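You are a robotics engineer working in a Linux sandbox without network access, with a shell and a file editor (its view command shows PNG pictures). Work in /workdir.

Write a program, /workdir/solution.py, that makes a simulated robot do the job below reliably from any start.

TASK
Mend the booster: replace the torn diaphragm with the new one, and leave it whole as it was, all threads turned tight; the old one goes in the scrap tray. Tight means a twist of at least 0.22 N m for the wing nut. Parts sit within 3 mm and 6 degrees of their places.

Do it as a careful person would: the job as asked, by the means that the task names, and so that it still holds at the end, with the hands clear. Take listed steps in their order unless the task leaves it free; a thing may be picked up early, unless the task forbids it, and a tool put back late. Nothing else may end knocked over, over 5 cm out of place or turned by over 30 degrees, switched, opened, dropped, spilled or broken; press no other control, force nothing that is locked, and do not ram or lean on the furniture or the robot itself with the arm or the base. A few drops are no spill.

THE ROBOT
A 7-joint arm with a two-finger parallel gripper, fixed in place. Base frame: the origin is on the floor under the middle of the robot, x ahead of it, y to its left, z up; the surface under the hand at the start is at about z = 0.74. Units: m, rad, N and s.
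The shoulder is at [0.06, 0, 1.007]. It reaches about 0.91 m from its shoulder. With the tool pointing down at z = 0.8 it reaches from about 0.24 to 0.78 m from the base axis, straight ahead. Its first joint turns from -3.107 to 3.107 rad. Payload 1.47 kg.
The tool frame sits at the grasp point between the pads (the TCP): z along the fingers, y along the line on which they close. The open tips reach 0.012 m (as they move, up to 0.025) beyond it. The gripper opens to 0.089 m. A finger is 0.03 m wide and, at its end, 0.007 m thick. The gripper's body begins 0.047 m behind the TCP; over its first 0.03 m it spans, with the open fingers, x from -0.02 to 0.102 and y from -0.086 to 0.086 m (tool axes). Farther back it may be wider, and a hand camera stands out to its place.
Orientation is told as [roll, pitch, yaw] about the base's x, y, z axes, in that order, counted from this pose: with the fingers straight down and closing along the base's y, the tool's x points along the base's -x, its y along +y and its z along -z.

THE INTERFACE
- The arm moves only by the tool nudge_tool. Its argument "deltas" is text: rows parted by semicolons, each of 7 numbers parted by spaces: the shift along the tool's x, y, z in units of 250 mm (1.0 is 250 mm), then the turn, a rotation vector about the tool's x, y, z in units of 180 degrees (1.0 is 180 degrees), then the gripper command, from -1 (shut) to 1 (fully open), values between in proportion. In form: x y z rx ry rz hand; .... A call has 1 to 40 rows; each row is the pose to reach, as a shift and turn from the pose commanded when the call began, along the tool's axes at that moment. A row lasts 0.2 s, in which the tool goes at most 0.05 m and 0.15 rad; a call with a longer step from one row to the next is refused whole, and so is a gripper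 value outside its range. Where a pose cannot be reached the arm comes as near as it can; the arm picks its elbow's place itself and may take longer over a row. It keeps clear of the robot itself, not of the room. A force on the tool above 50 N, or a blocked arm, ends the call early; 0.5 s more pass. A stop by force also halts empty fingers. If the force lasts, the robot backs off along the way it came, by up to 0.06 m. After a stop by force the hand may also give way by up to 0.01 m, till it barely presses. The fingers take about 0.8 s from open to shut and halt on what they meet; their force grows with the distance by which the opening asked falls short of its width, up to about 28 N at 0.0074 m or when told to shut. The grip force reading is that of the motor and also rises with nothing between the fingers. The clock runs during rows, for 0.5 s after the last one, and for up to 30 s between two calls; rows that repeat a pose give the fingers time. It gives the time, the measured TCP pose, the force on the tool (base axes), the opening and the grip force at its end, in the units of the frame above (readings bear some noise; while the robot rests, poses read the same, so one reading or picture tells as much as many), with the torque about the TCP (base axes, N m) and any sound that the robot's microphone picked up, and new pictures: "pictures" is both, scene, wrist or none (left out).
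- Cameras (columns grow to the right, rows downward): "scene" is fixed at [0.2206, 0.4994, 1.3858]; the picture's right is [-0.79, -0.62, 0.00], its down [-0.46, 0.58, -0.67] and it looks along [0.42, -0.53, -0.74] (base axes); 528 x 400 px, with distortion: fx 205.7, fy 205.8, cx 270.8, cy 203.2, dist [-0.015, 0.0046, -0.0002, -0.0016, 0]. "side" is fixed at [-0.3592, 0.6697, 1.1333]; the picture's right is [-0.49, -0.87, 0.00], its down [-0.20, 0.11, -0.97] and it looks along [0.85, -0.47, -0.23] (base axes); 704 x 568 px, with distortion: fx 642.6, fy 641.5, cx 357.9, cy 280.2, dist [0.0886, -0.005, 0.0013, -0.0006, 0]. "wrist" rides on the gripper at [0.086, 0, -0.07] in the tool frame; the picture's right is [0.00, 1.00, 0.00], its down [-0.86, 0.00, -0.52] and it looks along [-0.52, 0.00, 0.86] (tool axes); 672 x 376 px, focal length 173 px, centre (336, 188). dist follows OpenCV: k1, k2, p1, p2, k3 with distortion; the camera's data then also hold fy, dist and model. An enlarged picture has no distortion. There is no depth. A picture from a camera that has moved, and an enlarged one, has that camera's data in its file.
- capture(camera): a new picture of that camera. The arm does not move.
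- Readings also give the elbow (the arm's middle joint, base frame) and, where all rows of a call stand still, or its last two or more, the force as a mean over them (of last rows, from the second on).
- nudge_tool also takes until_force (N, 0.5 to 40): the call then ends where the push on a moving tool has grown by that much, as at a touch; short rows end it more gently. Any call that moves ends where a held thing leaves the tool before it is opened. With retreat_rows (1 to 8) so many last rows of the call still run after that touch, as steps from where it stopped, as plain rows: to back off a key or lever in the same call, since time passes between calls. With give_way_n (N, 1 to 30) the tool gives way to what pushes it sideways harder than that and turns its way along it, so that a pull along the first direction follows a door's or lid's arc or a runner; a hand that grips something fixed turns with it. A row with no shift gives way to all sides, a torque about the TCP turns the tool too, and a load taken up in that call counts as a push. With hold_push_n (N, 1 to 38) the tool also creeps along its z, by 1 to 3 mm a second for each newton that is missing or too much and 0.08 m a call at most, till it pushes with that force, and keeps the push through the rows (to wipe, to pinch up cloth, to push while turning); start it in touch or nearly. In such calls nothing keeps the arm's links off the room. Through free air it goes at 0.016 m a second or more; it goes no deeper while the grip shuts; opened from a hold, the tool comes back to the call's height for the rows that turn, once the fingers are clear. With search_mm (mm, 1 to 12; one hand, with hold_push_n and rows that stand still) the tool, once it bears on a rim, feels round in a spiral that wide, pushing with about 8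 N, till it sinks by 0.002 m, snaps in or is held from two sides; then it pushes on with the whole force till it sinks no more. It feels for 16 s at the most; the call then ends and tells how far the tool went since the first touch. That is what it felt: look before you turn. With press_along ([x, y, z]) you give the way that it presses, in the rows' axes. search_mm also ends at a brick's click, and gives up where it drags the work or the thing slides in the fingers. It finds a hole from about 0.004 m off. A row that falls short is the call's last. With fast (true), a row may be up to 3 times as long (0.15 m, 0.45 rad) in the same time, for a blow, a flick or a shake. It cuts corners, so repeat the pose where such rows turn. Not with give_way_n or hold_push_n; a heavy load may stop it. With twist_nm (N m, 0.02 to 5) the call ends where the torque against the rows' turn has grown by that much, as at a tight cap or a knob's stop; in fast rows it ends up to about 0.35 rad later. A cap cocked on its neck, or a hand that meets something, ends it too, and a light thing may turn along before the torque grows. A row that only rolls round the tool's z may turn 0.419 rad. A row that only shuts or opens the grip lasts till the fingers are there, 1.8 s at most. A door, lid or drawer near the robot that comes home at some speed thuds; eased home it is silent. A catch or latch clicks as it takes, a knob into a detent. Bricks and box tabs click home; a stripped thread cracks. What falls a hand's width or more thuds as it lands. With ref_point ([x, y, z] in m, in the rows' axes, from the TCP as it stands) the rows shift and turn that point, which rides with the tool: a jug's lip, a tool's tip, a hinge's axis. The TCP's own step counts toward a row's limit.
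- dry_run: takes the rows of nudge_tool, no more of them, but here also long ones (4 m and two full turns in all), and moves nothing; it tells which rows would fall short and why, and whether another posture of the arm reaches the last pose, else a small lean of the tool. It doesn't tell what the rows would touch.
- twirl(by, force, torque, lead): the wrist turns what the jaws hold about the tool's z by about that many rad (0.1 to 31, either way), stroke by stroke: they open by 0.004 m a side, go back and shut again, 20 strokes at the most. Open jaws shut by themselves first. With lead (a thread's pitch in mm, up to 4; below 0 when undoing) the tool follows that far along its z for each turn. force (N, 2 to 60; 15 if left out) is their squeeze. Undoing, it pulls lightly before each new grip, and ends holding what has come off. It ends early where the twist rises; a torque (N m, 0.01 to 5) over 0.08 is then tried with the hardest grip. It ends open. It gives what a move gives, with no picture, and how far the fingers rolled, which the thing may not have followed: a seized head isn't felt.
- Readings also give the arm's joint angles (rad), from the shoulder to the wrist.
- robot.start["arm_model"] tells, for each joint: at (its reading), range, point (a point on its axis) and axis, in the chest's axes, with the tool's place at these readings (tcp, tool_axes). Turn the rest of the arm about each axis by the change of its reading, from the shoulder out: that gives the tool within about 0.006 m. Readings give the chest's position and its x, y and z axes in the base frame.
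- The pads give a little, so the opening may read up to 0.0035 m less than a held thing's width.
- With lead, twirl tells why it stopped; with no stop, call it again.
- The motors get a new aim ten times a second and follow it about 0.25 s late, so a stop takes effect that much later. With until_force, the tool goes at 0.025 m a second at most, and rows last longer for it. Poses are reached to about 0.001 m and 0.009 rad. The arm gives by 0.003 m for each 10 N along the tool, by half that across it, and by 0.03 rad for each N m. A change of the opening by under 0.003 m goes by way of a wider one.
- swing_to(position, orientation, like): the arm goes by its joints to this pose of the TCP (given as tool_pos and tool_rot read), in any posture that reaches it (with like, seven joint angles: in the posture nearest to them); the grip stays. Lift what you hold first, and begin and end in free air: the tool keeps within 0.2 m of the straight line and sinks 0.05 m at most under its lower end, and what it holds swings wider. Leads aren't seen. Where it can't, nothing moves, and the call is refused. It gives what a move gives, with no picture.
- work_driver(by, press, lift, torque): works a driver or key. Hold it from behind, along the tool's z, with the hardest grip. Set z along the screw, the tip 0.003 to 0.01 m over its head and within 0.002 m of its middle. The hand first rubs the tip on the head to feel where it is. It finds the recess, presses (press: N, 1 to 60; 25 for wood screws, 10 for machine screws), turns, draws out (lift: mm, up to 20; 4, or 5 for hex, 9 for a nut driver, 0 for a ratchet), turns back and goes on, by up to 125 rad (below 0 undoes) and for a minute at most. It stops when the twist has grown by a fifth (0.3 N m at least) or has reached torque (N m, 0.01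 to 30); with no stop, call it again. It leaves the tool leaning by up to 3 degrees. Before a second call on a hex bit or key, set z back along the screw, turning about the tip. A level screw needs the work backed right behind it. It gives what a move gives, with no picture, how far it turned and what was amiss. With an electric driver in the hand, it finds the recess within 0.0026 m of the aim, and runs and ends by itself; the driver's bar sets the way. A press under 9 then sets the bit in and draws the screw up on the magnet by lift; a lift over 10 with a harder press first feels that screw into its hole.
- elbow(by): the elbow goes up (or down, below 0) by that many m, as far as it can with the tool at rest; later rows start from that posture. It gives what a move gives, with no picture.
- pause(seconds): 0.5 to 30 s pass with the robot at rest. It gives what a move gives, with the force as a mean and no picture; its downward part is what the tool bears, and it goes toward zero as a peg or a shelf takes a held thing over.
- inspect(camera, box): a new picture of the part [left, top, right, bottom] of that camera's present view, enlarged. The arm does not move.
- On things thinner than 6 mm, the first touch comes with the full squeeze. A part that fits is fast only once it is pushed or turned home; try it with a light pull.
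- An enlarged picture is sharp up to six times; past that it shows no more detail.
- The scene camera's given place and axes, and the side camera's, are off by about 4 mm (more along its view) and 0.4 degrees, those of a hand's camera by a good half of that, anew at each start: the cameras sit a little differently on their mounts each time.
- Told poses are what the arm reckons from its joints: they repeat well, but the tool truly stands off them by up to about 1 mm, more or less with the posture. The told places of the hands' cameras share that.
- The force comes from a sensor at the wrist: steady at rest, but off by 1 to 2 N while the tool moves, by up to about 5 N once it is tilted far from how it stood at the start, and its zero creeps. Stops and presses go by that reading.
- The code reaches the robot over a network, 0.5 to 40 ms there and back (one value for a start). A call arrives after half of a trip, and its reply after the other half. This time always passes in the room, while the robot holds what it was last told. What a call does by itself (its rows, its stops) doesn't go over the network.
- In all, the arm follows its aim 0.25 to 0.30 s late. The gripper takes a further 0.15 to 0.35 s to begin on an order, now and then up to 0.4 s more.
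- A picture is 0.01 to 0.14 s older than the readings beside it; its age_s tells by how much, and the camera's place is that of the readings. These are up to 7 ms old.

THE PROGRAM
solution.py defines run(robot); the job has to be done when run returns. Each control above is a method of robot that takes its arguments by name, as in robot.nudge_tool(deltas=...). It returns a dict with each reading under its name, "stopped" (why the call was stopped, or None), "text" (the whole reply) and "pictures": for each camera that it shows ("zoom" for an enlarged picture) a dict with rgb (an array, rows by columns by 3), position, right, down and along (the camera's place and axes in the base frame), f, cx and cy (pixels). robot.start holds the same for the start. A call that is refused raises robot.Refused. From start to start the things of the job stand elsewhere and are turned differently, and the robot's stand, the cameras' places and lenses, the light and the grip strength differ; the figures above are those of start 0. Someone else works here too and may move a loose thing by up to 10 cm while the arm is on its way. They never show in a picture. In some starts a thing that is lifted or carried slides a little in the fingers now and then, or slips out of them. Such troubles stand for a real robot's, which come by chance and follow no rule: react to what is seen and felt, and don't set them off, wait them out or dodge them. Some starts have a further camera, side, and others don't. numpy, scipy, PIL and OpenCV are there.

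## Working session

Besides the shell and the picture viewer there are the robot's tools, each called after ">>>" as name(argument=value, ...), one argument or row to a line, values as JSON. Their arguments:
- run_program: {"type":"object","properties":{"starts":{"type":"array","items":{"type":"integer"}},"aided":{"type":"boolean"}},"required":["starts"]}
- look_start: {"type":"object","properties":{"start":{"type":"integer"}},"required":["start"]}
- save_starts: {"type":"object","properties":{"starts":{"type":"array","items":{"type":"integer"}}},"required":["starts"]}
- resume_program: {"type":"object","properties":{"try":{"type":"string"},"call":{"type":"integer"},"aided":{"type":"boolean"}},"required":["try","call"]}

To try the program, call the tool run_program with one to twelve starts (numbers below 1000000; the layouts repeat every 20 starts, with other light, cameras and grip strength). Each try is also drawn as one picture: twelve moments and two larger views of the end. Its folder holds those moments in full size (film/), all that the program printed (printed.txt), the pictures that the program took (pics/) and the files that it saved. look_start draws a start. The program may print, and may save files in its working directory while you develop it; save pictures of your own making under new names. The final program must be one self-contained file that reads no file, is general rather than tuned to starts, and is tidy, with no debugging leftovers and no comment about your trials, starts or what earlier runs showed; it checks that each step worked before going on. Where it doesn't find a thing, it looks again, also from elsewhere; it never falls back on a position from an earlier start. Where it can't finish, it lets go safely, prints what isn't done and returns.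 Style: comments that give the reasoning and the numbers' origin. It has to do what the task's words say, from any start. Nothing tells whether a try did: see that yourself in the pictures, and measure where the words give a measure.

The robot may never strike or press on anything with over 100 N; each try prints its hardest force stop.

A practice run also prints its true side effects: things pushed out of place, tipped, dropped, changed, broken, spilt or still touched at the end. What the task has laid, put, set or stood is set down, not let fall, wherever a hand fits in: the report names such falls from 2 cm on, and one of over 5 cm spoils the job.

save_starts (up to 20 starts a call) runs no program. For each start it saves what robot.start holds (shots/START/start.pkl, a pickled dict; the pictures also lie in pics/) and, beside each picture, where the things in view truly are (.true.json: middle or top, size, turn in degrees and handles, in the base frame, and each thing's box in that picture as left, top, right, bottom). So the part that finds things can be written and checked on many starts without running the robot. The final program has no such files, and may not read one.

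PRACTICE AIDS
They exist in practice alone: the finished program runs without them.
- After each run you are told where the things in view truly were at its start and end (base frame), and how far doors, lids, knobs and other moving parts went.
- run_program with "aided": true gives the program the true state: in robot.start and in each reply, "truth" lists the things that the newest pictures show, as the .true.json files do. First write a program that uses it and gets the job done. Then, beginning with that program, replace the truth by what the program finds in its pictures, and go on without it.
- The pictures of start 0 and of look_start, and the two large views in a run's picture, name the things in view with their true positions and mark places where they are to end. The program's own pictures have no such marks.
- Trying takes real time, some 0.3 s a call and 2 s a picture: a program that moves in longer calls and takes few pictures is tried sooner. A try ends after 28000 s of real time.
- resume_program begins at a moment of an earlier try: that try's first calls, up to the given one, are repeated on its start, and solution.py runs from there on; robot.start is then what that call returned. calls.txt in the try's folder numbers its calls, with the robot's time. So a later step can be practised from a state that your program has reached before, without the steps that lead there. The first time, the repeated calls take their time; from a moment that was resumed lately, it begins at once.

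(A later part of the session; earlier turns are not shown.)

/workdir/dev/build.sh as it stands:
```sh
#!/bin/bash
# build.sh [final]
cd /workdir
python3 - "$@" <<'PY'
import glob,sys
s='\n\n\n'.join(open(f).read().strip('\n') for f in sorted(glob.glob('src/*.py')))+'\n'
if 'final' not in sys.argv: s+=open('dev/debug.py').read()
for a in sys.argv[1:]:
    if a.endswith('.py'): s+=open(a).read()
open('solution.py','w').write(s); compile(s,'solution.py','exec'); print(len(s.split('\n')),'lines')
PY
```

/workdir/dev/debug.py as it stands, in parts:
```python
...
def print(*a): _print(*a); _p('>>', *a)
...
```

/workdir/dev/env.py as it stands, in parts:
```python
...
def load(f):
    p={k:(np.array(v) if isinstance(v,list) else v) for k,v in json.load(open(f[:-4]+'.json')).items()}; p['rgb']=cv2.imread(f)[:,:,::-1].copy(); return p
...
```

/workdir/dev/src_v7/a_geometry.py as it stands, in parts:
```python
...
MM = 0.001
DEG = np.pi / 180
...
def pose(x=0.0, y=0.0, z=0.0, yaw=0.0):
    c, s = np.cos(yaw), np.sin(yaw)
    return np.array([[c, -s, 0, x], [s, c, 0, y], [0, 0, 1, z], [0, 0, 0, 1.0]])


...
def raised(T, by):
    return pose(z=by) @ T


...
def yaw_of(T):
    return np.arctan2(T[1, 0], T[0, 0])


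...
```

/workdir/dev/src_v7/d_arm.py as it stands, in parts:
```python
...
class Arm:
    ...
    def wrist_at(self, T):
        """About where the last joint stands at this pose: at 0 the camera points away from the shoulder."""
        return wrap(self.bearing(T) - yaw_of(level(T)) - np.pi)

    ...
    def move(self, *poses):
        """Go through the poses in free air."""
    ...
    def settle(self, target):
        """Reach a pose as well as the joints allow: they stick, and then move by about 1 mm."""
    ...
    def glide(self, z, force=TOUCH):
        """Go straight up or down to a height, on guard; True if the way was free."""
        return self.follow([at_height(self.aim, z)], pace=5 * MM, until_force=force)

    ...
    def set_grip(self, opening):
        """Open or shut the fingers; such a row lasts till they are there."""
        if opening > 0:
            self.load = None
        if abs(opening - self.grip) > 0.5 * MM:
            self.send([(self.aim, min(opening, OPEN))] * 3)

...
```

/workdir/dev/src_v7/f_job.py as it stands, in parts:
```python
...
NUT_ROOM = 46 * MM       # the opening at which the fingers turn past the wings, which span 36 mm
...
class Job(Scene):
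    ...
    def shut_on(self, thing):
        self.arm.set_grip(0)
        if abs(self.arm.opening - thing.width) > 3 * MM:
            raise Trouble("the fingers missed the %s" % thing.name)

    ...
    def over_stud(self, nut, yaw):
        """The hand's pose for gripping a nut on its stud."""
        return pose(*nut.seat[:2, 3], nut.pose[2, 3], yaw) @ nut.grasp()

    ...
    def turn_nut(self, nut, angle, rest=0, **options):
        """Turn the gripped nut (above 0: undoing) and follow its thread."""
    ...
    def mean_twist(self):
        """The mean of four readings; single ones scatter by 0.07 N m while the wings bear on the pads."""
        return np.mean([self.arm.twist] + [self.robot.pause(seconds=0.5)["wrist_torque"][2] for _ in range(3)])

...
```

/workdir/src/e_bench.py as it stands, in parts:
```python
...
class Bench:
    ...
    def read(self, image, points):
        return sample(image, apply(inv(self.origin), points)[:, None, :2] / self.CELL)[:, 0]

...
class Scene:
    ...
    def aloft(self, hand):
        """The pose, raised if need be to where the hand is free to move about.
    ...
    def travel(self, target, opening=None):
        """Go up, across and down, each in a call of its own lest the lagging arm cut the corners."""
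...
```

View /workdir/runs/038_start96/film.png

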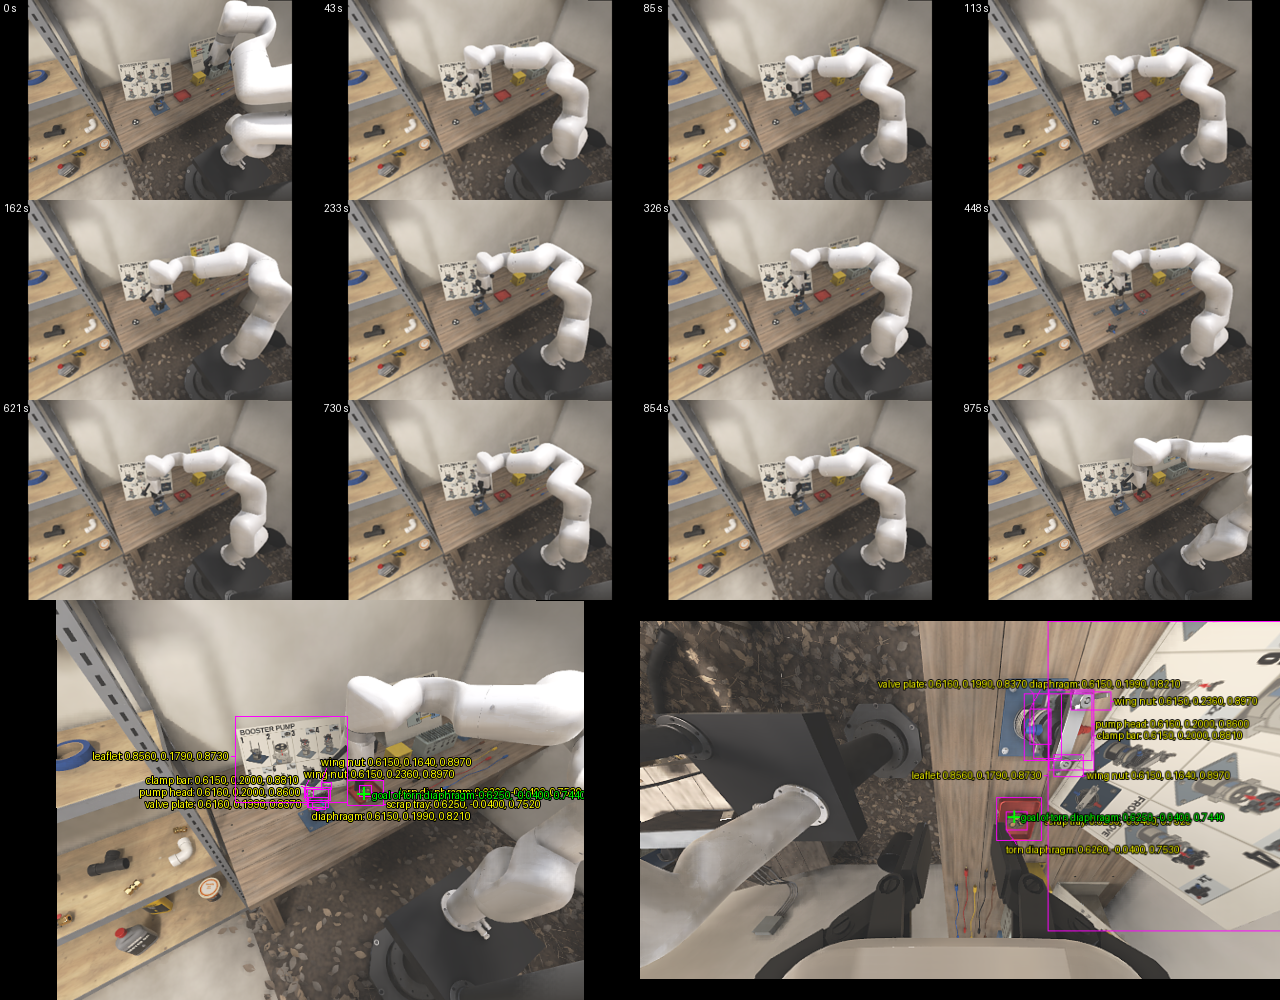

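```bash
cd /workdir && cat dev/breakaway.py && cat dev/resume.py && ls runs/038_start96 && tail -30 runs/038_start96/calls.txt | cut -c1-260
```

```text
# practice: undo each nut slowly, before and after the job, and log the twist that it takes
def _undo(j, nut, tag):
    arm = j.arm
    j.go_over(nut, nut.pose)
    j.measure(nut, nut.pose, [1.6 * MM, 1.6 * MM, 1.6 * MM, 0, 0, 90 * DEG])
    hand = min([j.over_stud(nut, yaw_of(nut.pose) + t) for t in (0, np.pi)], key=lambda T: abs(arm.wrist_at(T) - 0.6))
    j.travel(j.aloft(hand), NUT_ROOM); arm.settle(raised(hand, 26 * MM)); arm.glide(hand[2, 3])
    zero = j.mean_twist(); j.shut_on(nut); out = []
    for k in range(8):
        j.turn_nut(nut, 0.06, rest=2); out.append(zero - j.mean_twist())
    arm.set_grip(NUT_ROOM); arm.move(j.aloft(arm.aim))
    _print(tag, nut.name, 'peak %.2f' % max(out), ' '.join('%.2f' % v for v in out))
_steps7 = Job.steps
def _st7(self):
    s = _steps7(self)
    f = lambda tag: [('undo', functools.partial(_undo, self, n, tag)) for n in self.nuts[::-1]]
    return s + f('after')
Job.steps = _st7
# resume.py RUN STEP [extra.py...] : build a solution.py that goes on from that step
import sys,pickle,base64,glob,subprocess
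run=sorted(glob.glob('/workdir/runs/%s*'%sys.argv[1]),key=len)[0]; i=int(sys.argv[2])
raw=open('%s/state%02d.pkl'%(run,i),'rb').read(); st=pickle.loads(raw)
open('/tmp/resume_part.py','w').write('''
import base64
_R = pickle.loads(base64.b64decode(%r))
_S.update(first=%d, calls=_R['calls'], n=_R['n'], start=dict(_R['start'], pictures={'wrist': dict(_R['picture'], rgb=np.full((376, 672, 3), 100, 'u1'))}))
_ji2 = Job.__init__
def _ji3(self, robot):
    _ji2(self, robot); self.__dict__.update(_R['job']); self.arm.__dict__.update(_R['arm'])
    for t, d in zip(self.things, _R['things']):
        t.__dict__.update({k: v for k, v in d.items() if k in ('pose', 'seat')})
    if _R['bench']:
        self.bench = Bench(self.body.pose, self.arm.shoulder); self.bench.__dict__.update({k: v.astype(getattr(self.bench, k).dtype) for k, v in _R['bench'].items()})
        self.bench.wood = _R.get('wood', -0.22)
        self.bench.top = cv2.morphologyEx(np.pad(self.bench.as_image(self.bench.bare), 14), cv2.MORPH_CLOSE, np.ones((27, 27)))[14:-14, 14:-14].ravel() > 0
Job.__init__ = _ji3
'''%(base64.b64encode(raw),i))
subprocess.run(['/workdir/dev/build.sh','/tmp/resume_part.py']+sys.argv[3:]); print('resume',run.split('/')[-1],'call',st['calls'])
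calls.txt
film
film.png
pics
printed.txt
solution.py
503 935.5 s pause
504 936.6 s nudge_tool
505 937.6 s pause
506 938.6 s pause
507 939.6 s pause
508 940.8 s nudge_tool
509 941.8 s pause
510 942.8 s pause
511 943.8 s pause
512 946.4 s nudge_tool
513 947.4 s nudge_tool
514 950.6 s nudge_tool
515 950.6 s inspect
516 954.1 s nudge_tool
517 955.0 s nudge_tool
518 956.8 s nudge_tool
519 957.8 s pause
520 958.8 s pause
521 959.8 s pause
522 961.8 s nudge_tool
523 962.5 s nudge_tool
524 963.7 s nudge_tool
525 964.8 s nudge_tool
526 966.0 s nudge_tool
527 967.0 s pause
528 968.0 s pause
529 969.0 s pause
530 970.8 s nudge_tool
531 971.7 s nudge_tool
532 974.9 s nudge_tool
```

```bash
cd /workdir && ls shots | head -3; ls shots/0 shots/0/pics; python3 - <<'E'
import json,glob,pickle
f=sorted(glob.glob('shots/0/pics/*wrist.true.json'))[0]
print(open(f).read()[:900])
s=pickle.load(open('shots/0/start.pkl','rb')); print(list(s.keys()))
E
for s in 94 95 96 97 98 99 100 101 102 103 104 105; do echo $s $(tail -1 runs/038_start$s/calls.txt); done; grep -n "truth" dev/debug.py | head
```

```text
0
1
10
shots/0:
pics
start.pkl

shots/0/pics:
000_scene.json
000_scene.png
000_scene.true.json
000_side.json
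000_side.png
000_side.true.json
000_wrist.json
000_wrist.png
000_wrist.true.json
{"time_s": 0.0, "things": [{"name": "diaphragm", "centre": [0.189, 0.36, 0.749], "size": [0.052, 0.052, 0.018], "yaw": 89.0, "tilt": 0, "foot_top_z": [0.74, 0.758], "box": [496, 0, 531, 33]}, {"name": "valve plate", "centre": [0.364, 0.364, 0.837], "size": [0.089, 0.052, 0.014], "yaw": -45.0, "tilt": 0, "foot_top_z": [0.83, 0.844], "box": [483, 98, 531, 134]}, {"name": "pump head", "centre": [0.364, 0.364, 0.86], "size": [0.089, 0.092, 0.032], "yaw": -45.0, "tilt": 0, "foot_top_z": [0.844, 0.876], "box": [486, 98, 538, 136]}, {"name": "clamp bar", "centre": [0.364, 0.364, 0.881], "size": [0.094, 0.02, 0.01], "yaw": -45.0, "tilt": 0, "foot_top_z": [0.876, 0.886], "box": [496, 96, 559, 143]}, {"name": "wing nut", "centre": [0.339, 0.39, 0.897], "size": [0.036, 0.015, 0.022], "yaw": -45.0, "tilt": 0, "foot_top_z": [0.886, 0.908], "box": [546, 97, 578, 116]}, {"name": "wing nut", "centre": [
['stopped', 'text', 'time', 'tool_pos', 'tool_rot', 'force', 'wrist_torque', 'opening', 'finger_force', 'joint angles', 'elbow', 'chest position', 'chest axes', 'pictures', 'arm_model']
94 554 1022.5 s nudge_tool
95 612 1079.3 s nudge_tool
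96 532 974.9 s nudge_tool
97 558 990.4 s nudge_tool
98 563 1026.9 s nudge_tool
99 594 1037.1 s nudge_tool
100 590 1049.1 s nudge_tool
101 596 1062.1 s nudge_tool
102 564 1028.9 s nudge_tool
103 566 1015.0 s nudge_tool
104 546 1015.0 s nudge_tool
105 538 983.1 s nudge_tool
6:_S = {'t': 0, 'n': 0, 'calls': 0, 'job': None, 'truth': None, 'depth': 0}
27:    _log.append(('view', self.n, dict(f=picture['f'], cx=picture['cx'], cy=picture['cy']), hand, opening, mount, white, _S['truth']))
60:    return ' truth ' + ' '.join('%s t%s' % ((apply(inv(j.body.pose), t['centre']) * 1e3).round(), t.get('tilt')) for t in _S['truth'] or [] if t['name'] == nm and 'centre' in t)
74:    if not _S['truth']: return ''
76:    return ' truth ' + ' '.join('%s y%s t%s' % (t.get('centre'), t['yaw'], t.get('tilt')) for t in _S['truth'] if t['name'] == nm)
82:            if rep.get('truth'): _S['truth'] = rep['truth']
93:    return dict(calls=_S['calls'], n=_S['n'], start={k: v for k, v in _S['start'].items() if k not in ('pictures', 'truth')},
```

```bash
cd /workdir && python3 - <<'E'
import pickle
s=pickle.load(open('shots/0/start.pkl','rb'))
am={k:(v.tolist() if hasattr(v,'tolist') else v) for k,v in s['arm_model'].items()}
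open('dev/aftercheck.py','w').write('''

# practice: resumed at the end of a try, undo each nut slowly and print the twist that it takes
_AM = %r
class _Proxy:
    def __init__(self, robot):
        self._r = robot
        self.start = dict(robot.capture(camera="wrist"))
        for k, v in robot.start.items(): self.start.setdefault(k, v)
        self.start.setdefault("arm_model", _AM)
    def __getattr__(self, k): return getattr(self._r, k)
def run(robot):
    p = _Proxy(robot); j = Job(p); arm = j.arm
    truth = p.start["truth"]
    ns = [t for t in truth if t["name"] == "wing nut"]
    if len(ns) < 2:
        ns = [t for t in robot.capture(camera="scene")["truth"] if t["name"] == "wing nut"]
    mid = np.mean([t["centre"] for t in ns], axis=0)
    d = np.subtract(ns[1]["centre"], ns[0]["centre"])
    j.body.pose = pose(mid[0], mid[1], 0.74, np.arctan2(d[1], d[0]))
    for nut, t in list(zip(j.nuts, ns))[::-1]:
        nut.pose = nut.seat = pose(*t["centre"][:2], 0.886, t["yaw"] * DEG)
        hand = min([j.over_stud(nut, yaw_of(nut.pose) + a) for a in (0, np.pi)], key=lambda T: abs(arm.wrist_at(T) - 0.6))
        j.travel(j.aloft(hand), NUT_ROOM); arm.settle(raised(hand, 26 * MM)); ok = arm.glide(hand[2, 3])
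        zero = j.mean_twist(); j.shut_on(nut); out = []
        for k in range(9):
            j.turn_nut(nut, 0.06, rest=2); out.append(zero - j.mean_twist())
        arm.set_grip(NUT_ROOM); arm.move(j.aloft(arm.aim))
        print("nut", t["centre"], ok, "peak %%.2f" %% max(out), " ".join("%%.2f" %% v for v in out))
''' % am)
E
dev/build.sh final dev/aftercheck.py
```

```text
1930 lines
```

>>> resume_program(
  try="038_start96",
  call=532,
  aided=true,
)

```text
start 96: the program ran to its end; ended at 1081 s after 94 calls; force stops 0; side effects: none; picture: runs/039_start96/film.png
truly, at the start (base frame, m): diaphragm middle [0.578, 0.42, 0.749], turned -88.0 degrees; valve plate middle [0.615, 0.2, 0.837], turned -90.0 degrees; pump head middle [0.615, 0.2, 0.86], turned -90.0 degrees; clamp bar middle [0.615, 0.2, 0.881], turned -90.0 degrees; wing nut middle [0.615, 0.236, 0.897], turned -90.0 degrees; wing nut middle [0.615, 0.164, 0.897], turned -90.0 degrees; torn diaphragm middle [0.615, 0.2, 0.821], turned -90.0 degrees; scrap top [0.625, -0.04, 0.744], turned -90.0 degrees
truly, at the end (base frame, m): diaphragm middle [0.615, 0.199, 0.821], turned -90.0 degrees; valve plate middle [0.616, 0.199, 0.837], turned -90.0 degrees; pump head middle [0.616, 0.2, 0.86], turned -90.0 degrees; clamp bar middle [0.615, 0.2, 0.881], turned -90.0 degrees; wing nut middle [0.615, 0.236, 0.897], turned -147.0 degrees; wing nut middle [0.615, 0.164, 0.897], turned 54.0 degrees; torn diaphragm middle [0.626, -0.04, 0.753], turned 135.0 degrees; scrap top [0.625, -0.04, 0.744], turned -90.0 degrees; leaflet middle [0.856, 0.179, 0.873], turned -107.0 degrees; scrap tray middle [0.625, -0.04, 0.752], turned -90.0 degrees
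nut [0.615, 0.164, 0.897] True peak 0.33 0.05 -0.01 -0.01 -0.07 -0.07 0.23 0.33 0.30 0.31
nut [0.615, 0.236, 0.897] True peak 0.43 0.01 -0.04 -0.04 -0.07 -0.03 0.32 0.43 0.42 0.43
```

>>> resume_program(
  try="038_start97",
  call=558,
  aided=true,
)

```text
start 97: the program ran to its end; ended at 1097 s after 94 calls; force stops 0; side effects: none; picture: runs/040_start97/film.png
truly, at the start (base frame, m): diaphragm middle [0.588, 0.432, 0.749], turned 153.0 degrees; valve plate middle [0.465, 0.35, 0.837], turned -90.0 degrees; pump head middle [0.465, 0.35, 0.86], turned -90.0 degrees; clamp bar middle [0.465, 0.35, 0.881], turned -90.0 degrees; wing nut middle [0.465, 0.386, 0.897], turned -90.0 degrees; wing nut middle [0.465, 0.314, 0.897], turned -90.0 degrees; torn diaphragm middle [0.465, 0.35, 0.821], turned -90.0 degrees; scrap top [0.475, 0.11, 0.744], turned -90.0 degrees
truly, at the end (base frame, m): diaphragm middle [0.466, 0.35, 0.821], turned 150.0 degrees; valve plate middle [0.465, 0.35, 0.837], turned -90.0 degrees; pump head middle [0.465, 0.35, 0.86], turned -90.0 degrees; clamp bar middle [0.465, 0.35, 0.881], turned -90.0 degrees; wing nut middle [0.465, 0.386, 0.897], turned -142.0 degrees; wing nut middle [0.465, 0.314, 0.897], turned -101.0 degrees; torn diaphragm middle [0.476, 0.111, 0.753], turned -45.0 degrees; scrap top [0.475, 0.11, 0.744], turned -90.0 degrees; leaflet middle [0.766, 0.406, 0.873], turned -86.0 degrees; scrap tray middle [0.475, 0.11, 0.752], turned -90.0 degrees
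nut [0.465, 0.314, 0.897] True peak 0.38 0.03 0.04 -0.05 -0.02 -0.08 0.37 0.38 0.30 0.28
nut [0.465, 0.386, 0.897] True peak 0.55 -0.01 -0.04 -0.03 -0.07 -0.10 0.24 0.53 0.55 0.52
```

>>> resume_program(
  try="038_start98",
  call=563,
  aided=true,
)

```text
start 98: the program ran to its end; ended at 1133 s after 94 calls; force stops 0; side effects: none; picture: runs/041_start98/film.png
truly, at the start (base frame, m): diaphragm middle [0.54, 0.318, 0.749], turned -77.0 degrees; valve plate middle [0.435, 0.364, 0.837], turned -45.0 degrees; pump head middle [0.435, 0.364, 0.86], turned -45.0 degrees; clamp bar middle [0.435, 0.364, 0.881], turned -45.0 degrees; wing nut middle [0.409, 0.39, 0.897], turned -45.0 degrees; wing nut middle [0.46, 0.339, 0.897], turned -45.0 degrees; torn diaphragm middle [0.435, 0.364, 0.821], turned -45.0 degrees; scrap top [0.612, 0.202, 0.744], turned -45.0 degrees
truly, at the end (base frame, m): diaphragm middle [0.435, 0.365, 0.821], turned 75.0 degrees; valve plate middle [0.435, 0.365, 0.837], turned -45.0 degrees; pump head middle [0.435, 0.364, 0.86], turned -45.0 degrees; clamp bar middle [0.435, 0.363, 0.881], turned -45.0 degrees; wing nut middle [0.409, 0.39, 0.897], turned 44.0 degrees; wing nut middle [0.46, 0.339, 0.897], turned 73.0 degrees; torn diaphragm middle [0.612, 0.203, 0.753], turned -87.0 degrees; scrap top [0.612, 0.202, 0.744], turned -45.0 degrees; scrap tray middle [0.612, 0.202, 0.752], turned -45.0 degrees; leaflet middle [0.718, 0.505, 0.873], turned -50.0 degrees
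nut [0.46, 0.339, 0.897] True peak 0.39 0.01 -0.07 -0.03 -0.06 -0.07 0.23 0.39 0.39 0.35
nut [0.409, 0.39, 0.897] True peak 0.61 0.02 -0.01 -0.02 -0.07 -0.06 0.21 0.61 0.59 0.55
```

>>> resume_program(
  try="038_start99",
  call=594,
  aided=true,
)

```text
start 99: the program ran to its end; ended at 1142 s after 94 calls; force stops 0; side effects: none; picture: runs/042_start99/film.png
truly, at the start (base frame, m): diaphragm middle [0.332, 0.4, 0.749], turned 12.0 degrees; valve plate middle [0.506, 0.364, 0.837], turned -45.0 degrees; pump head middle [0.506, 0.364, 0.86], turned -45.0 degrees; clamp bar middle [0.506, 0.364, 0.881], turned -45.0 degrees; wing nut middle [0.48, 0.39, 0.897], turned -45.0 degrees; wing nut middle [0.531, 0.339, 0.897], turned -45.0 degrees; torn diaphragm middle [0.506, 0.364, 0.821], turned -45.0 degrees; scrap top [0.598, 0.277, 0.744], turned 52.0 degrees
truly, at the end (base frame, m): diaphragm middle [0.506, 0.365, 0.821], turned -165.0 degrees; valve plate middle [0.506, 0.365, 0.837], turned -45.0 degrees; pump head middle [0.505, 0.365, 0.86], turned -45.0 degrees; clamp bar middle [0.506, 0.364, 0.881], turned -45.0 degrees; wing nut middle [0.48, 0.39, 0.897], turned 38.0 degrees; wing nut middle [0.531, 0.339, 0.897], turned 59.0 degrees; torn diaphragm middle [0.597, 0.278, 0.753], turned -38.0 degrees; scrap top [0.598, 0.277, 0.744], turned 52.0 degrees; scrap tray middle [0.598, 0.277, 0.752], turned 52.0 degrees; leaflet middle [0.694, 0.577, 0.873], turned -37.0 degrees
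nut [0.531, 0.339, 0.897] True peak 0.38 0.02 -0.02 -0.05 -0.08 -0.05 0.32 0.38 0.28 0.31
nut [0.48, 0.39, 0.897] True peak 0.62 0.03 -0.01 -0.05 -0.04 -0.05 0.25 0.62 0.58 0.57
```

>>> resume_program(
  try="038_start100",
  call=590,
  aided=true,
)

```text
start 100: the program ran to its end; ended at 1151 s after 91 calls; force stops 0; side effects: none; picture: runs/043_start100/film.png
truly, at the start (base frame, m): diaphragm middle [0.189, 0.36, 0.749], turned 89.0 degrees; valve plate middle [0.364, 0.364, 0.837], turned -45.0 degrees; pump head middle [0.364, 0.364, 0.86], turned -45.0 degrees; clamp bar middle [0.364, 0.364, 0.881], turned -45.0 degrees; wing nut middle [0.339, 0.39, 0.897], turned -45.0 degrees; wing nut middle [0.39, 0.339, 0.897], turned -45.0 degrees; torn diaphragm middle [0.364, 0.364, 0.821], turned -45.0 degrees; scrap top [0.541, 0.202, 0.744], turned -45.0 degrees; red plug middle [0.613, -0.054, 0.746], turned 45.0 degrees; scrap tray middle [0.541, 0.202, 0.752], turned -45.0 degrees
truly, at the end (base frame, m): diaphragm middle [0.364, 0.364, 0.821], turned 75.0 degrees; valve plate middle [0.364, 0.364, 0.837], turned -45.0 degrees; pump head middle [0.365, 0.365, 0.86], turned -45.0 degrees; clamp bar middle [0.364, 0.365, 0.881], turned -45.0 degrees; wing nut middle [0.339, 0.39, 0.897], turned 55.0 degrees; wing nut middle [0.39, 0.339, 0.897], turned 77.0 degrees; torn diaphragm middle [0.541, 0.201, 0.753], turned 87.0 degrees; scrap top [0.541, 0.202, 0.744], turned -45.0 degrees; leaflet middle [0.613, 0.52, 0.873], turned -57.0 degrees; scrap tray middle [0.541, 0.202, 0.752], turned -45.0 degrees
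nut [0.39, 0.339, 0.897] True peak 0.44 -0.04 0.00 -0.04 -0.10 -0.15 0.30 0.44 0.30 0.29
nut [0.339, 0.39, 0.897] True peak 0.56 -0.02 -0.05 -0.03 -0.08 -0.05 0.34 0.56 0.55 0.53
```

>>> resume_program(
  try="038_start101",
  call=596,
  aided=true,
)

```text
start 101: the program ran to its end; ended at 1165 s after 92 calls; force stops 0; side effects: none; picture: runs/044_start101/film.png
truly, at the start (base frame, m): diaphragm middle [0.472, 0.302, 0.749], turned -118.0 degrees; valve plate middle [0.435, 0.435, 0.837], turned -45.0 degrees; pump head middle [0.435, 0.435, 0.86], turned -45.0 degrees; clamp bar middle [0.435, 0.435, 0.881], turned -45.0 degrees; wing nut middle [0.409, 0.46, 0.897], turned -45.0 degrees; wing nut middle [0.46, 0.41, 0.897], turned -45.0 degrees; torn diaphragm middle [0.435, 0.435, 0.821], turned -45.0 degrees; scrap top [0.612, 0.272, 0.744], turned -45.0 degrees; scrap tray middle [0.612, 0.272, 0.752], turned -45.0 degrees
truly, at the end (base frame, m): diaphragm middle [0.435, 0.435, 0.821], turned 75.0 degrees; valve plate middle [0.435, 0.436, 0.837], turned -45.0 degrees; pump head middle [0.435, 0.435, 0.86], turned -45.0 degrees; clamp bar middle [0.435, 0.436, 0.881], turned -45.0 degrees; wing nut middle [0.409, 0.46, 0.897], turned 39.0 degrees; wing nut middle [0.46, 0.41, 0.897], turned 84.0 degrees; torn diaphragm middle [0.612, 0.273, 0.753], turned 180.0 degrees; scrap top [0.612, 0.272, 0.744], turned -45.0 degrees; leaflet middle [0.585, 0.708, 0.873], turned -54.0 degrees; scrap tray middle [0.612, 0.272, 0.752], turned -45.0 degrees
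nut [0.46, 0.41, 0.897] True peak 0.34 0.00 -0.02 -0.02 -0.04 -0.05 0.24 0.34 0.30 0.29
nut [0.409, 0.46, 0.897] True peak 0.57 0.02 -0.01 -0.03 -0.10 -0.04 0.24 0.57 0.52 0.49
```

>>> resume_program(
  try="038_start102",
  call=564,
  aided=true,
)

```text
start 102: the program ran to its end; ended at 1133 s after 93 calls; force stops 0; side effects: none; picture: runs/045_start102/film.png
truly, at the start (base frame, m): diaphragm middle [0.174, 0.466, 0.749], turned 103.0 degrees; valve plate middle [0.399, 0.4, 0.837], turned -45.0 degrees; pump head middle [0.399, 0.4, 0.86], turned -45.0 degrees; clamp bar middle [0.399, 0.4, 0.881], turned -45.0 degrees; wing nut middle [0.374, 0.425, 0.897], turned -45.0 degrees; wing nut middle [0.425, 0.374, 0.897], turned -45.0 degrees; torn diaphragm middle [0.399, 0.4, 0.821], turned -45.0 degrees; scrap top [0.576, 0.237, 0.744], turned -45.0 degrees
truly, at the end (base frame, m): diaphragm middle [0.399, 0.399, 0.821], turned 75.0 degrees; valve plate middle [0.4, 0.4, 0.837], turned -45.0 degrees; pump head middle [0.4, 0.4, 0.86], turned -45.0 degrees; clamp bar middle [0.4, 0.4, 0.881], turned -45.0 degrees; wing nut middle [0.374, 0.425, 0.897], turned 56.0 degrees; wing nut middle [0.425, 0.374, 0.897], turned 78.0 degrees; torn diaphragm middle [0.577, 0.238, 0.753], turned 88.0 degrees; scrap top [0.576, 0.237, 0.744], turned -45.0 degrees; leaflet middle [0.514, 0.621, 0.873], turned -38.0 degrees; scrap tray middle [0.576, 0.237, 0.752], turned -45.0 degrees
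nut [0.425, 0.374, 0.897] True peak 0.40 -0.00 -0.01 -0.04 -0.12 -0.10 0.26 0.40 0.39 0.30
nut [0.374, 0.425, 0.897] True peak 0.56 0.05 -0.02 -0.04 -0.10 -0.08 0.21 0.54 0.56 0.51
```

>>> resume_program(
  try="038_start103",
  call=566,
  aided=true,
)

```text
start 103: the program ran to its end; ended at 1121 s after 94 calls; force stops 0; side effects: none; picture: runs/046_start103/film.png
truly, at the start (base frame, m): diaphragm middle [0.43, -0.089, 0.749], turned 148.0 degrees; valve plate middle [0.565, -0.1, 0.837], turned -90.0 degrees; pump head middle [0.565, -0.1, 0.86], turned -90.0 degrees; clamp bar middle [0.565, -0.1, 0.881], turned -90.0 degrees; wing nut middle [0.565, -0.064, 0.897], turned -90.0 degrees; wing nut middle [0.565, -0.136, 0.897], turned -90.0 degrees; torn diaphragm middle [0.565, -0.1, 0.821], turned -90.0 degrees; scrap top [0.575, -0.34, 0.744], turned -90.0 degrees
truly, at the end (base frame, m): diaphragm middle [0.565, -0.1, 0.821], turned 149.0 degrees; valve plate middle [0.565, -0.1, 0.837], turned -90.0 degrees; pump head middle [0.565, -0.1, 0.86], turned -90.0 degrees; clamp bar middle [0.565, -0.1, 0.881], turned -91.0 degrees; wing nut middle [0.565, -0.064, 0.897], turned -7.0 degrees; wing nut middle [0.565, -0.136, 0.897], turned 22.0 degrees; torn diaphragm middle [0.574, -0.34, 0.753], turned -45.0 degrees; scrap top [0.575, -0.34, 0.744], turned -90.0 degrees; leaflet middle [0.861, -0.113, 0.873], turned -94.0 degrees; scrap tray middle [0.575, -0.34, 0.752], turned -90.0 degrees
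nut [0.565, -0.136, 0.897] True peak 0.38 0.01 0.01 -0.05 -0.08 -0.05 0.29 0.38 0.33 0.30
nut [0.565, -0.064, 0.897] True peak 0.56 0.04 0.00 -0.11 -0.06 -0.11 0.26 0.56 0.54 0.48
```

>>> resume_program(
  try="038_start104",
  call=546,
  aided=true,
)

```text
start 104: the program ran to its end; ended at 1123 s after 92 calls; force stops 0; side effects: none; picture: runs/047_start104/film.png
truly, at the start (base frame, m): diaphragm middle [0.506, -0.147, 0.749], turned 69.0 degrees; valve plate middle [0.615, -0.1, 0.837], turned -90.0 degrees; pump head middle [0.615, -0.1, 0.86], turned -90.0 degrees; clamp bar middle [0.615, -0.1, 0.881], turned -90.0 degrees; wing nut middle [0.615, -0.064, 0.897], turned -90.0 degrees; wing nut middle [0.615, -0.136, 0.897], turned -90.0 degrees; torn diaphragm middle [0.615, -0.1, 0.821], turned -90.0 degrees; scrap top [0.625, -0.34, 0.744], turned -90.0 degrees
truly, at the end (base frame, m): diaphragm middle [0.615, -0.1, 0.821], turned -90.0 degrees; valve plate middle [0.614, -0.1, 0.837], turned -90.0 degrees; pump head middle [0.616, -0.1, 0.86], turned -90.0 degrees; clamp bar middle [0.615, -0.1, 0.881], turned -90.0 degrees; wing nut middle [0.615, -0.064, 0.897], turned -14.0 degrees; wing nut middle [0.615, -0.136, 0.897], turned 30.0 degrees; torn diaphragm middle [0.625, -0.339, 0.753], turned -45.0 degrees; scrap top [0.625, -0.34, 0.744], turned -90.0 degrees; leaflet middle [0.846, -0.053, 0.873], turned -99.0 degrees; scrap tray middle [0.625, -0.34, 0.752], turned -90.0 degrees
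nut [0.615, -0.136, 0.897] True peak 0.39 0.01 0.01 -0.02 -0.06 -0.03 0.21 0.39 0.34 0.32
nut [0.615, -0.064, 0.897] True peak 0.64 0.04 0.03 -0.02 -0.03 -0.06 0.22 0.58 0.64 0.59
```

>>> resume_program(
  try="038_start105",
  call=538,
  aided=true,
)

```text
start 105: the program ran to its end; ended at 1088 s after 92 calls; force stops 0; side effects: none; picture: runs/048_start105/film.png
truly, at the start (base frame, m): diaphragm middle [0.323, 0.216, 0.749], turned -42.0 degrees; valve plate middle [0.435, 0.294, 0.837], turned -45.0 degrees; pump head middle [0.435, 0.294, 0.86], turned -45.0 degrees; clamp bar middle [0.435, 0.294, 0.881], turned -45.0 degrees; wing nut middle [0.409, 0.319, 0.897], turned -45.0 degrees; wing nut middle [0.46, 0.268, 0.897], turned -45.0 degrees; torn diaphragm middle [0.435, 0.294, 0.821], turned -45.0 degrees; scrap top [0.612, 0.131, 0.744], turned -45.0 degrees; leaflet middle [0.757, 0.439, 0.873], turned -39.0 degrees
truly, at the end (base frame, m): diaphragm middle [0.435, 0.294, 0.821], turned -45.0 degrees; valve plate middle [0.435, 0.294, 0.837], turned -45.0 degrees; pump head middle [0.435, 0.294, 0.86], turned -45.0 degrees; clamp bar middle [0.435, 0.294, 0.881], turned -45.0 degrees; wing nut middle [0.409, 0.319, 0.897], turned 42.0 degrees; wing nut middle [0.46, 0.268, 0.897], turned 73.0 degrees; torn diaphragm middle [0.611, 0.132, 0.753], turned -90.0 degrees; scrap top [0.612, 0.131, 0.744], turned -45.0 degrees; scrap tray middle [0.612, 0.131, 0.752], turned -45.0 degrees; leaflet middle [0.757, 0.439, 0.873], turned -39.0 degrees
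nut [0.46, 0.268, 0.897] True peak 0.33 -0.01 -0.04 -0.07 -0.07 -0.12 0.26 0.32 0.33 0.32
nut [0.409, 0.319, 0.897] True peak 0.54 0.04 0.03 -0.04 -0.08 -0.06 0.31 0.53 0.54 0.49
```

>>> resume_program(
  try="038_start94",
  call=554,
  aided=true,
)

```text
start 94: the program ran to its end; ended at 1132 s after 95 calls; force stops 0; side effects: none; picture: runs/049_start94/film.png
truly, at the start (base frame, m): diaphragm middle [0.356, 0.287, 0.749], turned 29.0 degrees; valve plate middle [0.47, 0.329, 0.837], turned -45.0 degrees; pump head middle [0.47, 0.329, 0.86], turned -45.0 degrees; clamp bar middle [0.47, 0.329, 0.881], turned -45.0 degrees; wing nut middle [0.445, 0.354, 0.897], turned -45.0 degrees; wing nut middle [0.496, 0.303, 0.897], turned -45.0 degrees; torn diaphragm middle [0.47, 0.329, 0.821], turned -45.0 degrees; scrap top [0.647, 0.166, 0.744], turned -45.0 degrees
truly, at the end (base frame, m): diaphragm middle [0.47, 0.329, 0.821], turned -165.0 degrees; valve plate middle [0.47, 0.33, 0.837], turned -45.0 degrees; pump head middle [0.47, 0.33, 0.86], turned -45.0 degrees; clamp bar middle [0.47, 0.33, 0.881], turned -45.0 degrees; wing nut middle [0.445, 0.354, 0.897], turned 41.0 degrees; wing nut middle [0.496, 0.303, 0.897], turned 72.0 degrees; torn diaphragm middle [0.646, 0.166, 0.753], turned 0.0 degrees; scrap top [0.647, 0.166, 0.744], turned -45.0 degrees; leaflet middle [0.561, 0.535, 0.873], turned -36.0 degrees; scrap tray middle [0.647, 0.166, 0.752], turned -45.0 degrees
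nut [0.496, 0.303, 0.897] True peak 0.36 0.01 -0.01 -0.08 -0.06 -0.05 0.32 0.36 0.31 0.31
nut [0.445, 0.354, 0.897] True peak 0.58 0.05 -0.02 -0.02 -0.08 -0.09 0.27 0.58 0.56 0.48
```

>>> resume_program(
  try="038_start95",
  call=612,
  aided=true,
)

```text
start 95: the program ran to its end; ended at 1182 s after 91 calls; force stops 0; side effects: none; picture: runs/050_start95/film.png
truly, at the start (base frame, m): diaphragm middle [0.575, 0.428, 0.749], turned 105.0 degrees; valve plate middle [0.435, 0.435, 0.837], turned -45.0 degrees; pump head middle [0.435, 0.435, 0.86], turned -45.0 degrees; clamp bar middle [0.435, 0.435, 0.881], turned -45.0 degrees; wing nut middle [0.409, 0.46, 0.897], turned -45.0 degrees; wing nut middle [0.46, 0.41, 0.897], turned -45.0 degrees; torn diaphragm middle [0.435, 0.435, 0.821], turned -45.0 degrees; scrap top [0.612, 0.272, 0.744], turned -45.0 degrees
truly, at the end (base frame, m): diaphragm middle [0.435, 0.435, 0.821], turned -45.0 degrees; valve plate middle [0.435, 0.435, 0.837], turned -44.0 degrees; pump head middle [0.435, 0.434, 0.86], turned -45.0 degrees; clamp bar middle [0.435, 0.435, 0.881], turned -45.0 degrees; wing nut middle [0.409, 0.46, 0.897], turned 29.0 degrees; wing nut middle [0.46, 0.41, 0.897], turned -86.0 degrees; torn diaphragm middle [0.61, 0.272, 0.753], turned 179.0 degrees; scrap top [0.612, 0.272, 0.744], turned -45.0 degrees; leaflet middle [0.582, 0.689, 0.873], turned -46.0 degrees; scrap tray middle [0.612, 0.272, 0.752], turned -45.0 degrees
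nut [0.46, 0.41, 0.897] True peak 0.39 0.02 -0.03 -0.04 -0.05 -0.09 0.25 0.39 0.38 0.32
nut [0.409, 0.46, 0.897] True peak 0.71 0.01 0.01 -0.06 -0.04 -0.08 0.23 0.65 0.71 0.65
```

```bash
cd /workdir && dev/build.sh final && md5sum solution.py dev/final_v7.py runs/038_start96/solution.py
```

```text
1901 lines
3d77a2fab7d62d04a95f6e9772052e43  solution.py
3d77a2fab7d62d04a95f6e9772052e43  dev/final_v7.py
3d77a2fab7d62d04a95f6e9772052e43  runs/038_start96/solution.py
```

>>> run_program(
  starts=[106,107,108,109,110,111,112,113],
  aided=false,
)

```text
start 106: the program ran to its end; ended at 999 s after 553 calls; force stops 0; side effects: none; picture: runs/051_start106/film.png
truly, at the start (base frame, m): diaphragm middle [0.36, 0.49, 0.749], turned 108.0 degrees; valve plate middle [0.435, 0.294, 0.837], turned -45.0 degrees; pump head middle [0.435, 0.294, 0.86], turned -45.0 degrees; clamp bar middle [0.435, 0.294, 0.881], turned -45.0 degrees; wing nut middle [0.409, 0.319, 0.897], turned -45.0 degrees; wing nut middle [0.46, 0.268, 0.897], turned -45.0 degrees; torn diaphragm middle [0.435, 0.294, 0.821], turned -45.0 degrees; scrap top [0.612, 0.131, 0.744], turned -45.0 degrees; scrap tray middle [0.612, 0.131, 0.752], turned -45.0 degrees
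truly, at the end (base frame, m): diaphragm middle [0.434, 0.294, 0.821], turned -45.0 degrees; valve plate middle [0.435, 0.293, 0.837], turned -45.0 degrees; pump head middle [0.435, 0.294, 0.86], turned -45.0 degrees; clamp bar middle [0.435, 0.294, 0.881], turned -45.0 degrees; wing nut middle [0.409, 0.319, 0.897], turned 31.0 degrees; wing nut middle [0.46, 0.268, 0.897], turned 63.0 degrees; torn diaphragm middle [0.611, 0.13, 0.753], turned -90.0 degrees; scrap top [0.612, 0.131, 0.744], turned -45.0 degrees; scrap tray middle [0.612, 0.131, 0.752], turned -45.0 degrees
The booster is mended.

start 107: the program ran to its end; ended at 990 s after 536 calls; force stops 0; side effects: none; picture: runs/051_start107/film.png
truly, at the start (base frame, m): diaphragm middle [0.439, 0.258, 0.749], turned -125.0 degrees; valve plate middle [0.364, 0.364, 0.837], turned -45.0 degrees; pump head middle [0.364, 0.364, 0.86], turned -45.0 degrees; clamp bar middle [0.364, 0.364, 0.881], turned -45.0 degrees; wing nut middle [0.339, 0.39, 0.897], turned -45.0 degrees; wing nut middle [0.39, 0.339, 0.897], turned -45.0 degrees; torn diaphragm middle [0.364, 0.364, 0.821], turned -45.0 degrees; scrap top [0.541, 0.202, 0.744], turned -45.0 degrees; scrap tray middle [0.541, 0.202, 0.752], turned -45.0 degrees
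truly, at the end (base frame, m): diaphragm middle [0.364, 0.365, 0.821], turned 75.0 degrees; valve plate middle [0.365, 0.364, 0.837], turned -45.0 degrees; pump head middle [0.364, 0.365, 0.86], turned -45.0 degrees; clamp bar middle [0.364, 0.364, 0.881], turned -45.0 degrees; wing nut middle [0.339, 0.39, 0.897], turned 43.0 degrees; wing nut middle [0.39, 0.339, 0.897], turned 76.0 degrees; torn diaphragm middle [0.541, 0.203, 0.753], turned 88.0 degrees; scrap top [0.541, 0.202, 0.744], turned -45.0 degrees; scrap tray middle [0.541, 0.202, 0.752], turned -45.0 degrees; leaflet middle [0.597, 0.409, 0.873], turned -43.0 degrees
The booster is mended.

start 108: the program ran to its end; ended at 1007 s after 541 calls; force stops 0; side effects: none; picture: runs/051_start108/film.png
truly, at the start (base frame, m): diaphragm middle [0.452, 0.228, 0.749], turned -46.0 degrees; valve plate middle [0.541, 0.329, 0.837], turned -45.0 degrees; pump head middle [0.541, 0.329, 0.86], turned -45.0 degrees; clamp bar middle [0.541, 0.329, 0.881], turned -45.0 degrees; wing nut middle [0.515, 0.354, 0.897], turned -45.0 degrees; wing nut middle [0.566, 0.303, 0.897], turned -45.0 degrees; torn diaphragm middle [0.541, 0.329, 0.821], turned -45.0 degrees; scrap top [0.718, 0.166, 0.744], turned -45.0 degrees
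truly, at the end (base frame, m): diaphragm middle [0.541, 0.328, 0.821], turned -45.0 degrees; valve plate middle [0.542, 0.329, 0.837], turned -45.0 degrees; pump head middle [0.542, 0.329, 0.86], turned -45.0 degrees; clamp bar middle [0.54, 0.329, 0.881], turned -46.0 degrees; wing nut middle [0.515, 0.354, 0.897], turned 25.0 degrees; wing nut middle [0.566, 0.303, 0.897], turned 57.0 degrees; torn diaphragm middle [0.718, 0.167, 0.753], turned 0.0 degrees; scrap top [0.718, 0.166, 0.744], turned -45.0 degrees; scrap tray middle [0.718, 0.166, 0.752], turned -45.0 degrees
The booster is mended.

start 109: the program ran to its end; ended at 1016 s after 565 calls; force stops 0; side effects: none; picture: runs/051_start109/film.png
truly, at the start (base frame, m): diaphragm middle [0.346, 0.274, 0.749], turned 4.0 degrees; valve plate middle [0.435, 0.364, 0.837], turned -45.0 degrees; pump head middle [0.435, 0.364, 0.86], turned -45.0 degrees; clamp bar middle [0.435, 0.364, 0.881], turned -45.0 degrees; wing nut middle [0.409, 0.39, 0.897], turned -45.0 degrees; wing nut middle [0.46, 0.339, 0.897], turned -45.0 degrees; torn diaphragm middle [0.435, 0.364, 0.821], turned -45.0 degrees; scrap top [0.612, 0.202, 0.744], turned -45.0 degrees; scrap tray middle [0.612, 0.202, 0.752], turned -45.0 degrees; leaflet middle [0.683, 0.492, 0.873], turned -65.0 degrees
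truly, at the end (base frame, m): diaphragm middle [0.435, 0.365, 0.821], turned -166.0 degrees; valve plate middle [0.435, 0.365, 0.837], turned -45.0 degrees; pump head middle [0.435, 0.365, 0.86], turned -45.0 degrees; clamp bar middle [0.435, 0.364, 0.881], turned -45.0 degrees; wing nut middle [0.409, 0.39, 0.897], turned 41.0 degrees; wing nut middle [0.46, 0.339, 0.897], turned 68.0 degrees; torn diaphragm middle [0.611, 0.202, 0.753], turned -91.0 degrees; scrap top [0.612, 0.202, 0.744], turned -45.0 degrees; scrap tray middle [0.612, 0.202, 0.752], turned -45.0 degrees
The booster is mended.

start 110: the program ran to its end; ended at 1048 s after 579 calls; force stops 0; side effects: none; picture: runs/051_start110/film.png
truly, at the start (base frame, m): diaphragm middle [0.471, 0.557, 0.749], turned 54.0 degrees; valve plate middle [0.541, 0.4, 0.837], turned -45.0 degrees; pump head middle [0.541, 0.4, 0.86], turned -45.0 degrees; clamp bar middle [0.541, 0.4, 0.881], turned -45.0 degrees; wing nut middle [0.515, 0.425, 0.897], turned -45.0 degrees; wing nut middle [0.566, 0.374, 0.897], turned -45.0 degrees; torn diaphragm middle [0.541, 0.4, 0.821], turned -45.0 degrees; scrap top [0.718, 0.237, 0.744], turned -45.0 degrees
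truly, at the end (base frame, m): diaphragm middle [0.541, 0.399, 0.821], turned 75.0 degrees; valve plate middle [0.541, 0.399, 0.837], turned -45.0 degrees; pump head middle [0.541, 0.399, 0.86], turned -45.0 degrees; clamp bar middle [0.541, 0.399, 0.881], turned -45.0 degrees; wing nut middle [0.515, 0.425, 0.897], turned 20.0 degrees; wing nut middle [0.566, 0.374, 0.897], turned 71.0 degrees; torn diaphragm middle [0.718, 0.236, 0.753], turned 1.0 degrees; scrap top [0.718, 0.237, 0.744], turned -45.0 degrees; scrap tray middle [0.718, 0.237, 0.752], turned -45.0 degrees
The booster is mended.

start 111: the program ran to its end; ended at 1029 s after 561 calls; force stops 0; side effects: none; picture: runs/051_start111/film.png
truly, at the start (base frame, m): diaphragm middle [0.243, 0.331, 0.749], turned -17.0 degrees; valve plate middle [0.364, 0.364, 0.837], turned -45.0 degrees; pump head middle [0.364, 0.364, 0.86], turned -45.0 degrees; clamp bar middle [0.364, 0.364, 0.881], turned -45.0 degrees; wing nut middle [0.339, 0.39, 0.897], turned -45.0 degrees; wing nut middle [0.39, 0.339, 0.897], turned -45.0 degrees; torn diaphragm middle [0.364, 0.364, 0.821], turned -45.0 degrees; scrap top [0.541, 0.202, 0.744], turned -45.0 degrees
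truly, at the end (base frame, m): diaphragm middle [0.364, 0.364, 0.821], turned -45.0 degrees; valve plate middle [0.364, 0.365, 0.837], turned -45.0 degrees; pump head middle [0.364, 0.365, 0.86], turned -45.0 degrees; clamp bar middle [0.364, 0.365, 0.881], turned -46.0 degrees; wing nut middle [0.339, 0.39, 0.897], turned 43.0 degrees; wing nut middle [0.39, 0.339, 0.897], turned 71.0 degrees; torn diaphragm middle [0.539, 0.202, 0.753], turned 90.0 degrees; scrap top [0.541, 0.202, 0.744], turned -45.0 degrees; leaflet middle [0.53, 0.491, 0.873], turned -48.0 degrees; scrap tray middle [0.541, 0.202, 0.752], turned -45.0 degrees
The booster is mended.

start 112: the program ran to its end; ended at 1043 s after 576 calls; force stops 0; side effects: none; picture: runs/051_start112/film.png
truly, at the start (base frame, m): diaphragm middle [0.405, 0.365, 0.749], turned -54.0 degrees; valve plate middle [0.541, 0.4, 0.837], turned -45.0 degrees; pump head middle [0.541, 0.4, 0.86], turned -45.0 degrees; clamp bar middle [0.541, 0.4, 0.881], turned -45.0 degrees; wing nut middle [0.515, 0.425, 0.897], turned -45.0 degrees; wing nut middle [0.566, 0.374, 0.897], turned -45.0 degrees; torn diaphragm middle [0.541, 0.4, 0.821], turned -45.0 degrees; scrap top [0.718, 0.237, 0.744], turned -45.0 degrees
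truly, at the end (base frame, m): diaphragm middle [0.541, 0.4, 0.821], turned -46.0 degrees; valve plate middle [0.541, 0.4, 0.837], turned -45.0 degrees; pump head middle [0.541, 0.4, 0.86], turned -45.0 degrees; clamp bar middle [0.541, 0.4, 0.881], turned -45.0 degrees; wing nut middle [0.515, 0.425, 0.897], turned 15.0 degrees; wing nut middle [0.566, 0.374, 0.897], turned 67.0 degrees; torn diaphragm middle [0.717, 0.238, 0.753], turned 0.0 degrees; scrap top [0.718, 0.237, 0.744], turned -45.0 degrees; scrap tray middle [0.718, 0.237, 0.752], turned -45.0 degrees
Could not put on the valve plate: the valve plate is no longer where it was
The booster is mended.

start 113: the program ran to its end; ended at 1020 s after 567 calls; force stops 0; side effects: none; picture: runs/051_start113/film.png
truly, at the start (base frame, m): diaphragm middle [0.677, -0.102, 0.749], turned -157.0 degrees; valve plate middle [0.665, 0.0, 0.837], turned -90.0 degrees; pump head middle [0.665, 0.0, 0.86], turned -90.0 degrees; clamp bar middle [0.665, 0.0, 0.881], turned -90.0 degrees; wing nut middle [0.665, 0.036, 0.897], turned -90.0 degrees; wing nut middle [0.665, -0.036, 0.897], turned -90.0 degrees; torn diaphragm middle [0.665, 0.0, 0.821], turned -90.0 degrees; scrap top [0.675, -0.24, 0.744], turned -90.0 degrees
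truly, at the end (base frame, m): diaphragm middle [0.666, 0.0, 0.821], turned 29.0 degrees; valve plate middle [0.666, 0.0, 0.837], turned -90.0 degrees; pump head middle [0.665, -0.001, 0.86], turned -90.0 degrees; clamp bar middle [0.665, 0.0, 0.881], turned -90.0 degrees; wing nut middle [0.665, 0.036, 0.897], turned -5.0 degrees; wing nut middle [0.665, -0.036, 0.897], turned 22.0 degrees; torn diaphragm middle [0.675, -0.24, 0.753], turned 135.0 degrees; scrap top [0.675, -0.24, 0.744], turned -90.0 degrees; leaflet middle [0.852, 0.073, 0.873], turned -92.0 degrees; scrap tray middle [0.675, -0.24, 0.752], turned -90.0 degrees
The booster is mended.
```

```bash
cd /workdir && dev/build.sh final dev/aftercheck.py
```

```text
1930 lines
```

>>> resume_program(
  try="051_start106",
  call=553,
  aided=true,
)

```text
start 106: the program ran to its end; ended at 1103 s after 92 calls; force stops 0; side effects: none; picture: runs/052_start106/film.png
truly, at the start (base frame, m): diaphragm middle [0.36, 0.49, 0.749], turned 108.0 degrees; valve plate middle [0.435, 0.294, 0.837], turned -45.0 degrees; pump head middle [0.435, 0.294, 0.86], turned -45.0 degrees; clamp bar middle [0.435, 0.294, 0.881], turned -45.0 degrees; wing nut middle [0.409, 0.319, 0.897], turned -45.0 degrees; wing nut middle [0.46, 0.268, 0.897], turned -45.0 degrees; torn diaphragm middle [0.435, 0.294, 0.821], turned -45.0 degrees; scrap top [0.612, 0.131, 0.744], turned -45.0 degrees; scrap tray middle [0.612, 0.131, 0.752], turned -45.0 degrees
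truly, at the end (base frame, m): diaphragm middle [0.434, 0.294, 0.821], turned -45.0 degrees; valve plate middle [0.435, 0.293, 0.837], turned -45.0 degrees; pump head middle [0.435, 0.294, 0.86], turned -45.0 degrees; clamp bar middle [0.435, 0.294, 0.881], turned -45.0 degrees; wing nut middle [0.409, 0.319, 0.897], turned 42.0 degrees; wing nut middle [0.46, 0.268, 0.897], turned 74.0 degrees; torn diaphragm middle [0.611, 0.13, 0.753], turned -90.0 degrees; scrap top [0.612, 0.131, 0.744], turned -45.0 degrees; scrap tray middle [0.612, 0.131, 0.752], turned -45.0 degrees; leaflet middle [0.751, 0.443, 0.873], turned -46.0 degrees
nut [0.46, 0.268, 0.897] True peak 0.37 0.03 -0.01 -0.07 -0.06 -0.10 0.16 0.37 0.30 0.27
nut [0.409, 0.319, 0.897] True peak 0.53 0.01 -0.03 -0.04 -0.05 -0.07 0.33 0.53 0.53 0.49
```

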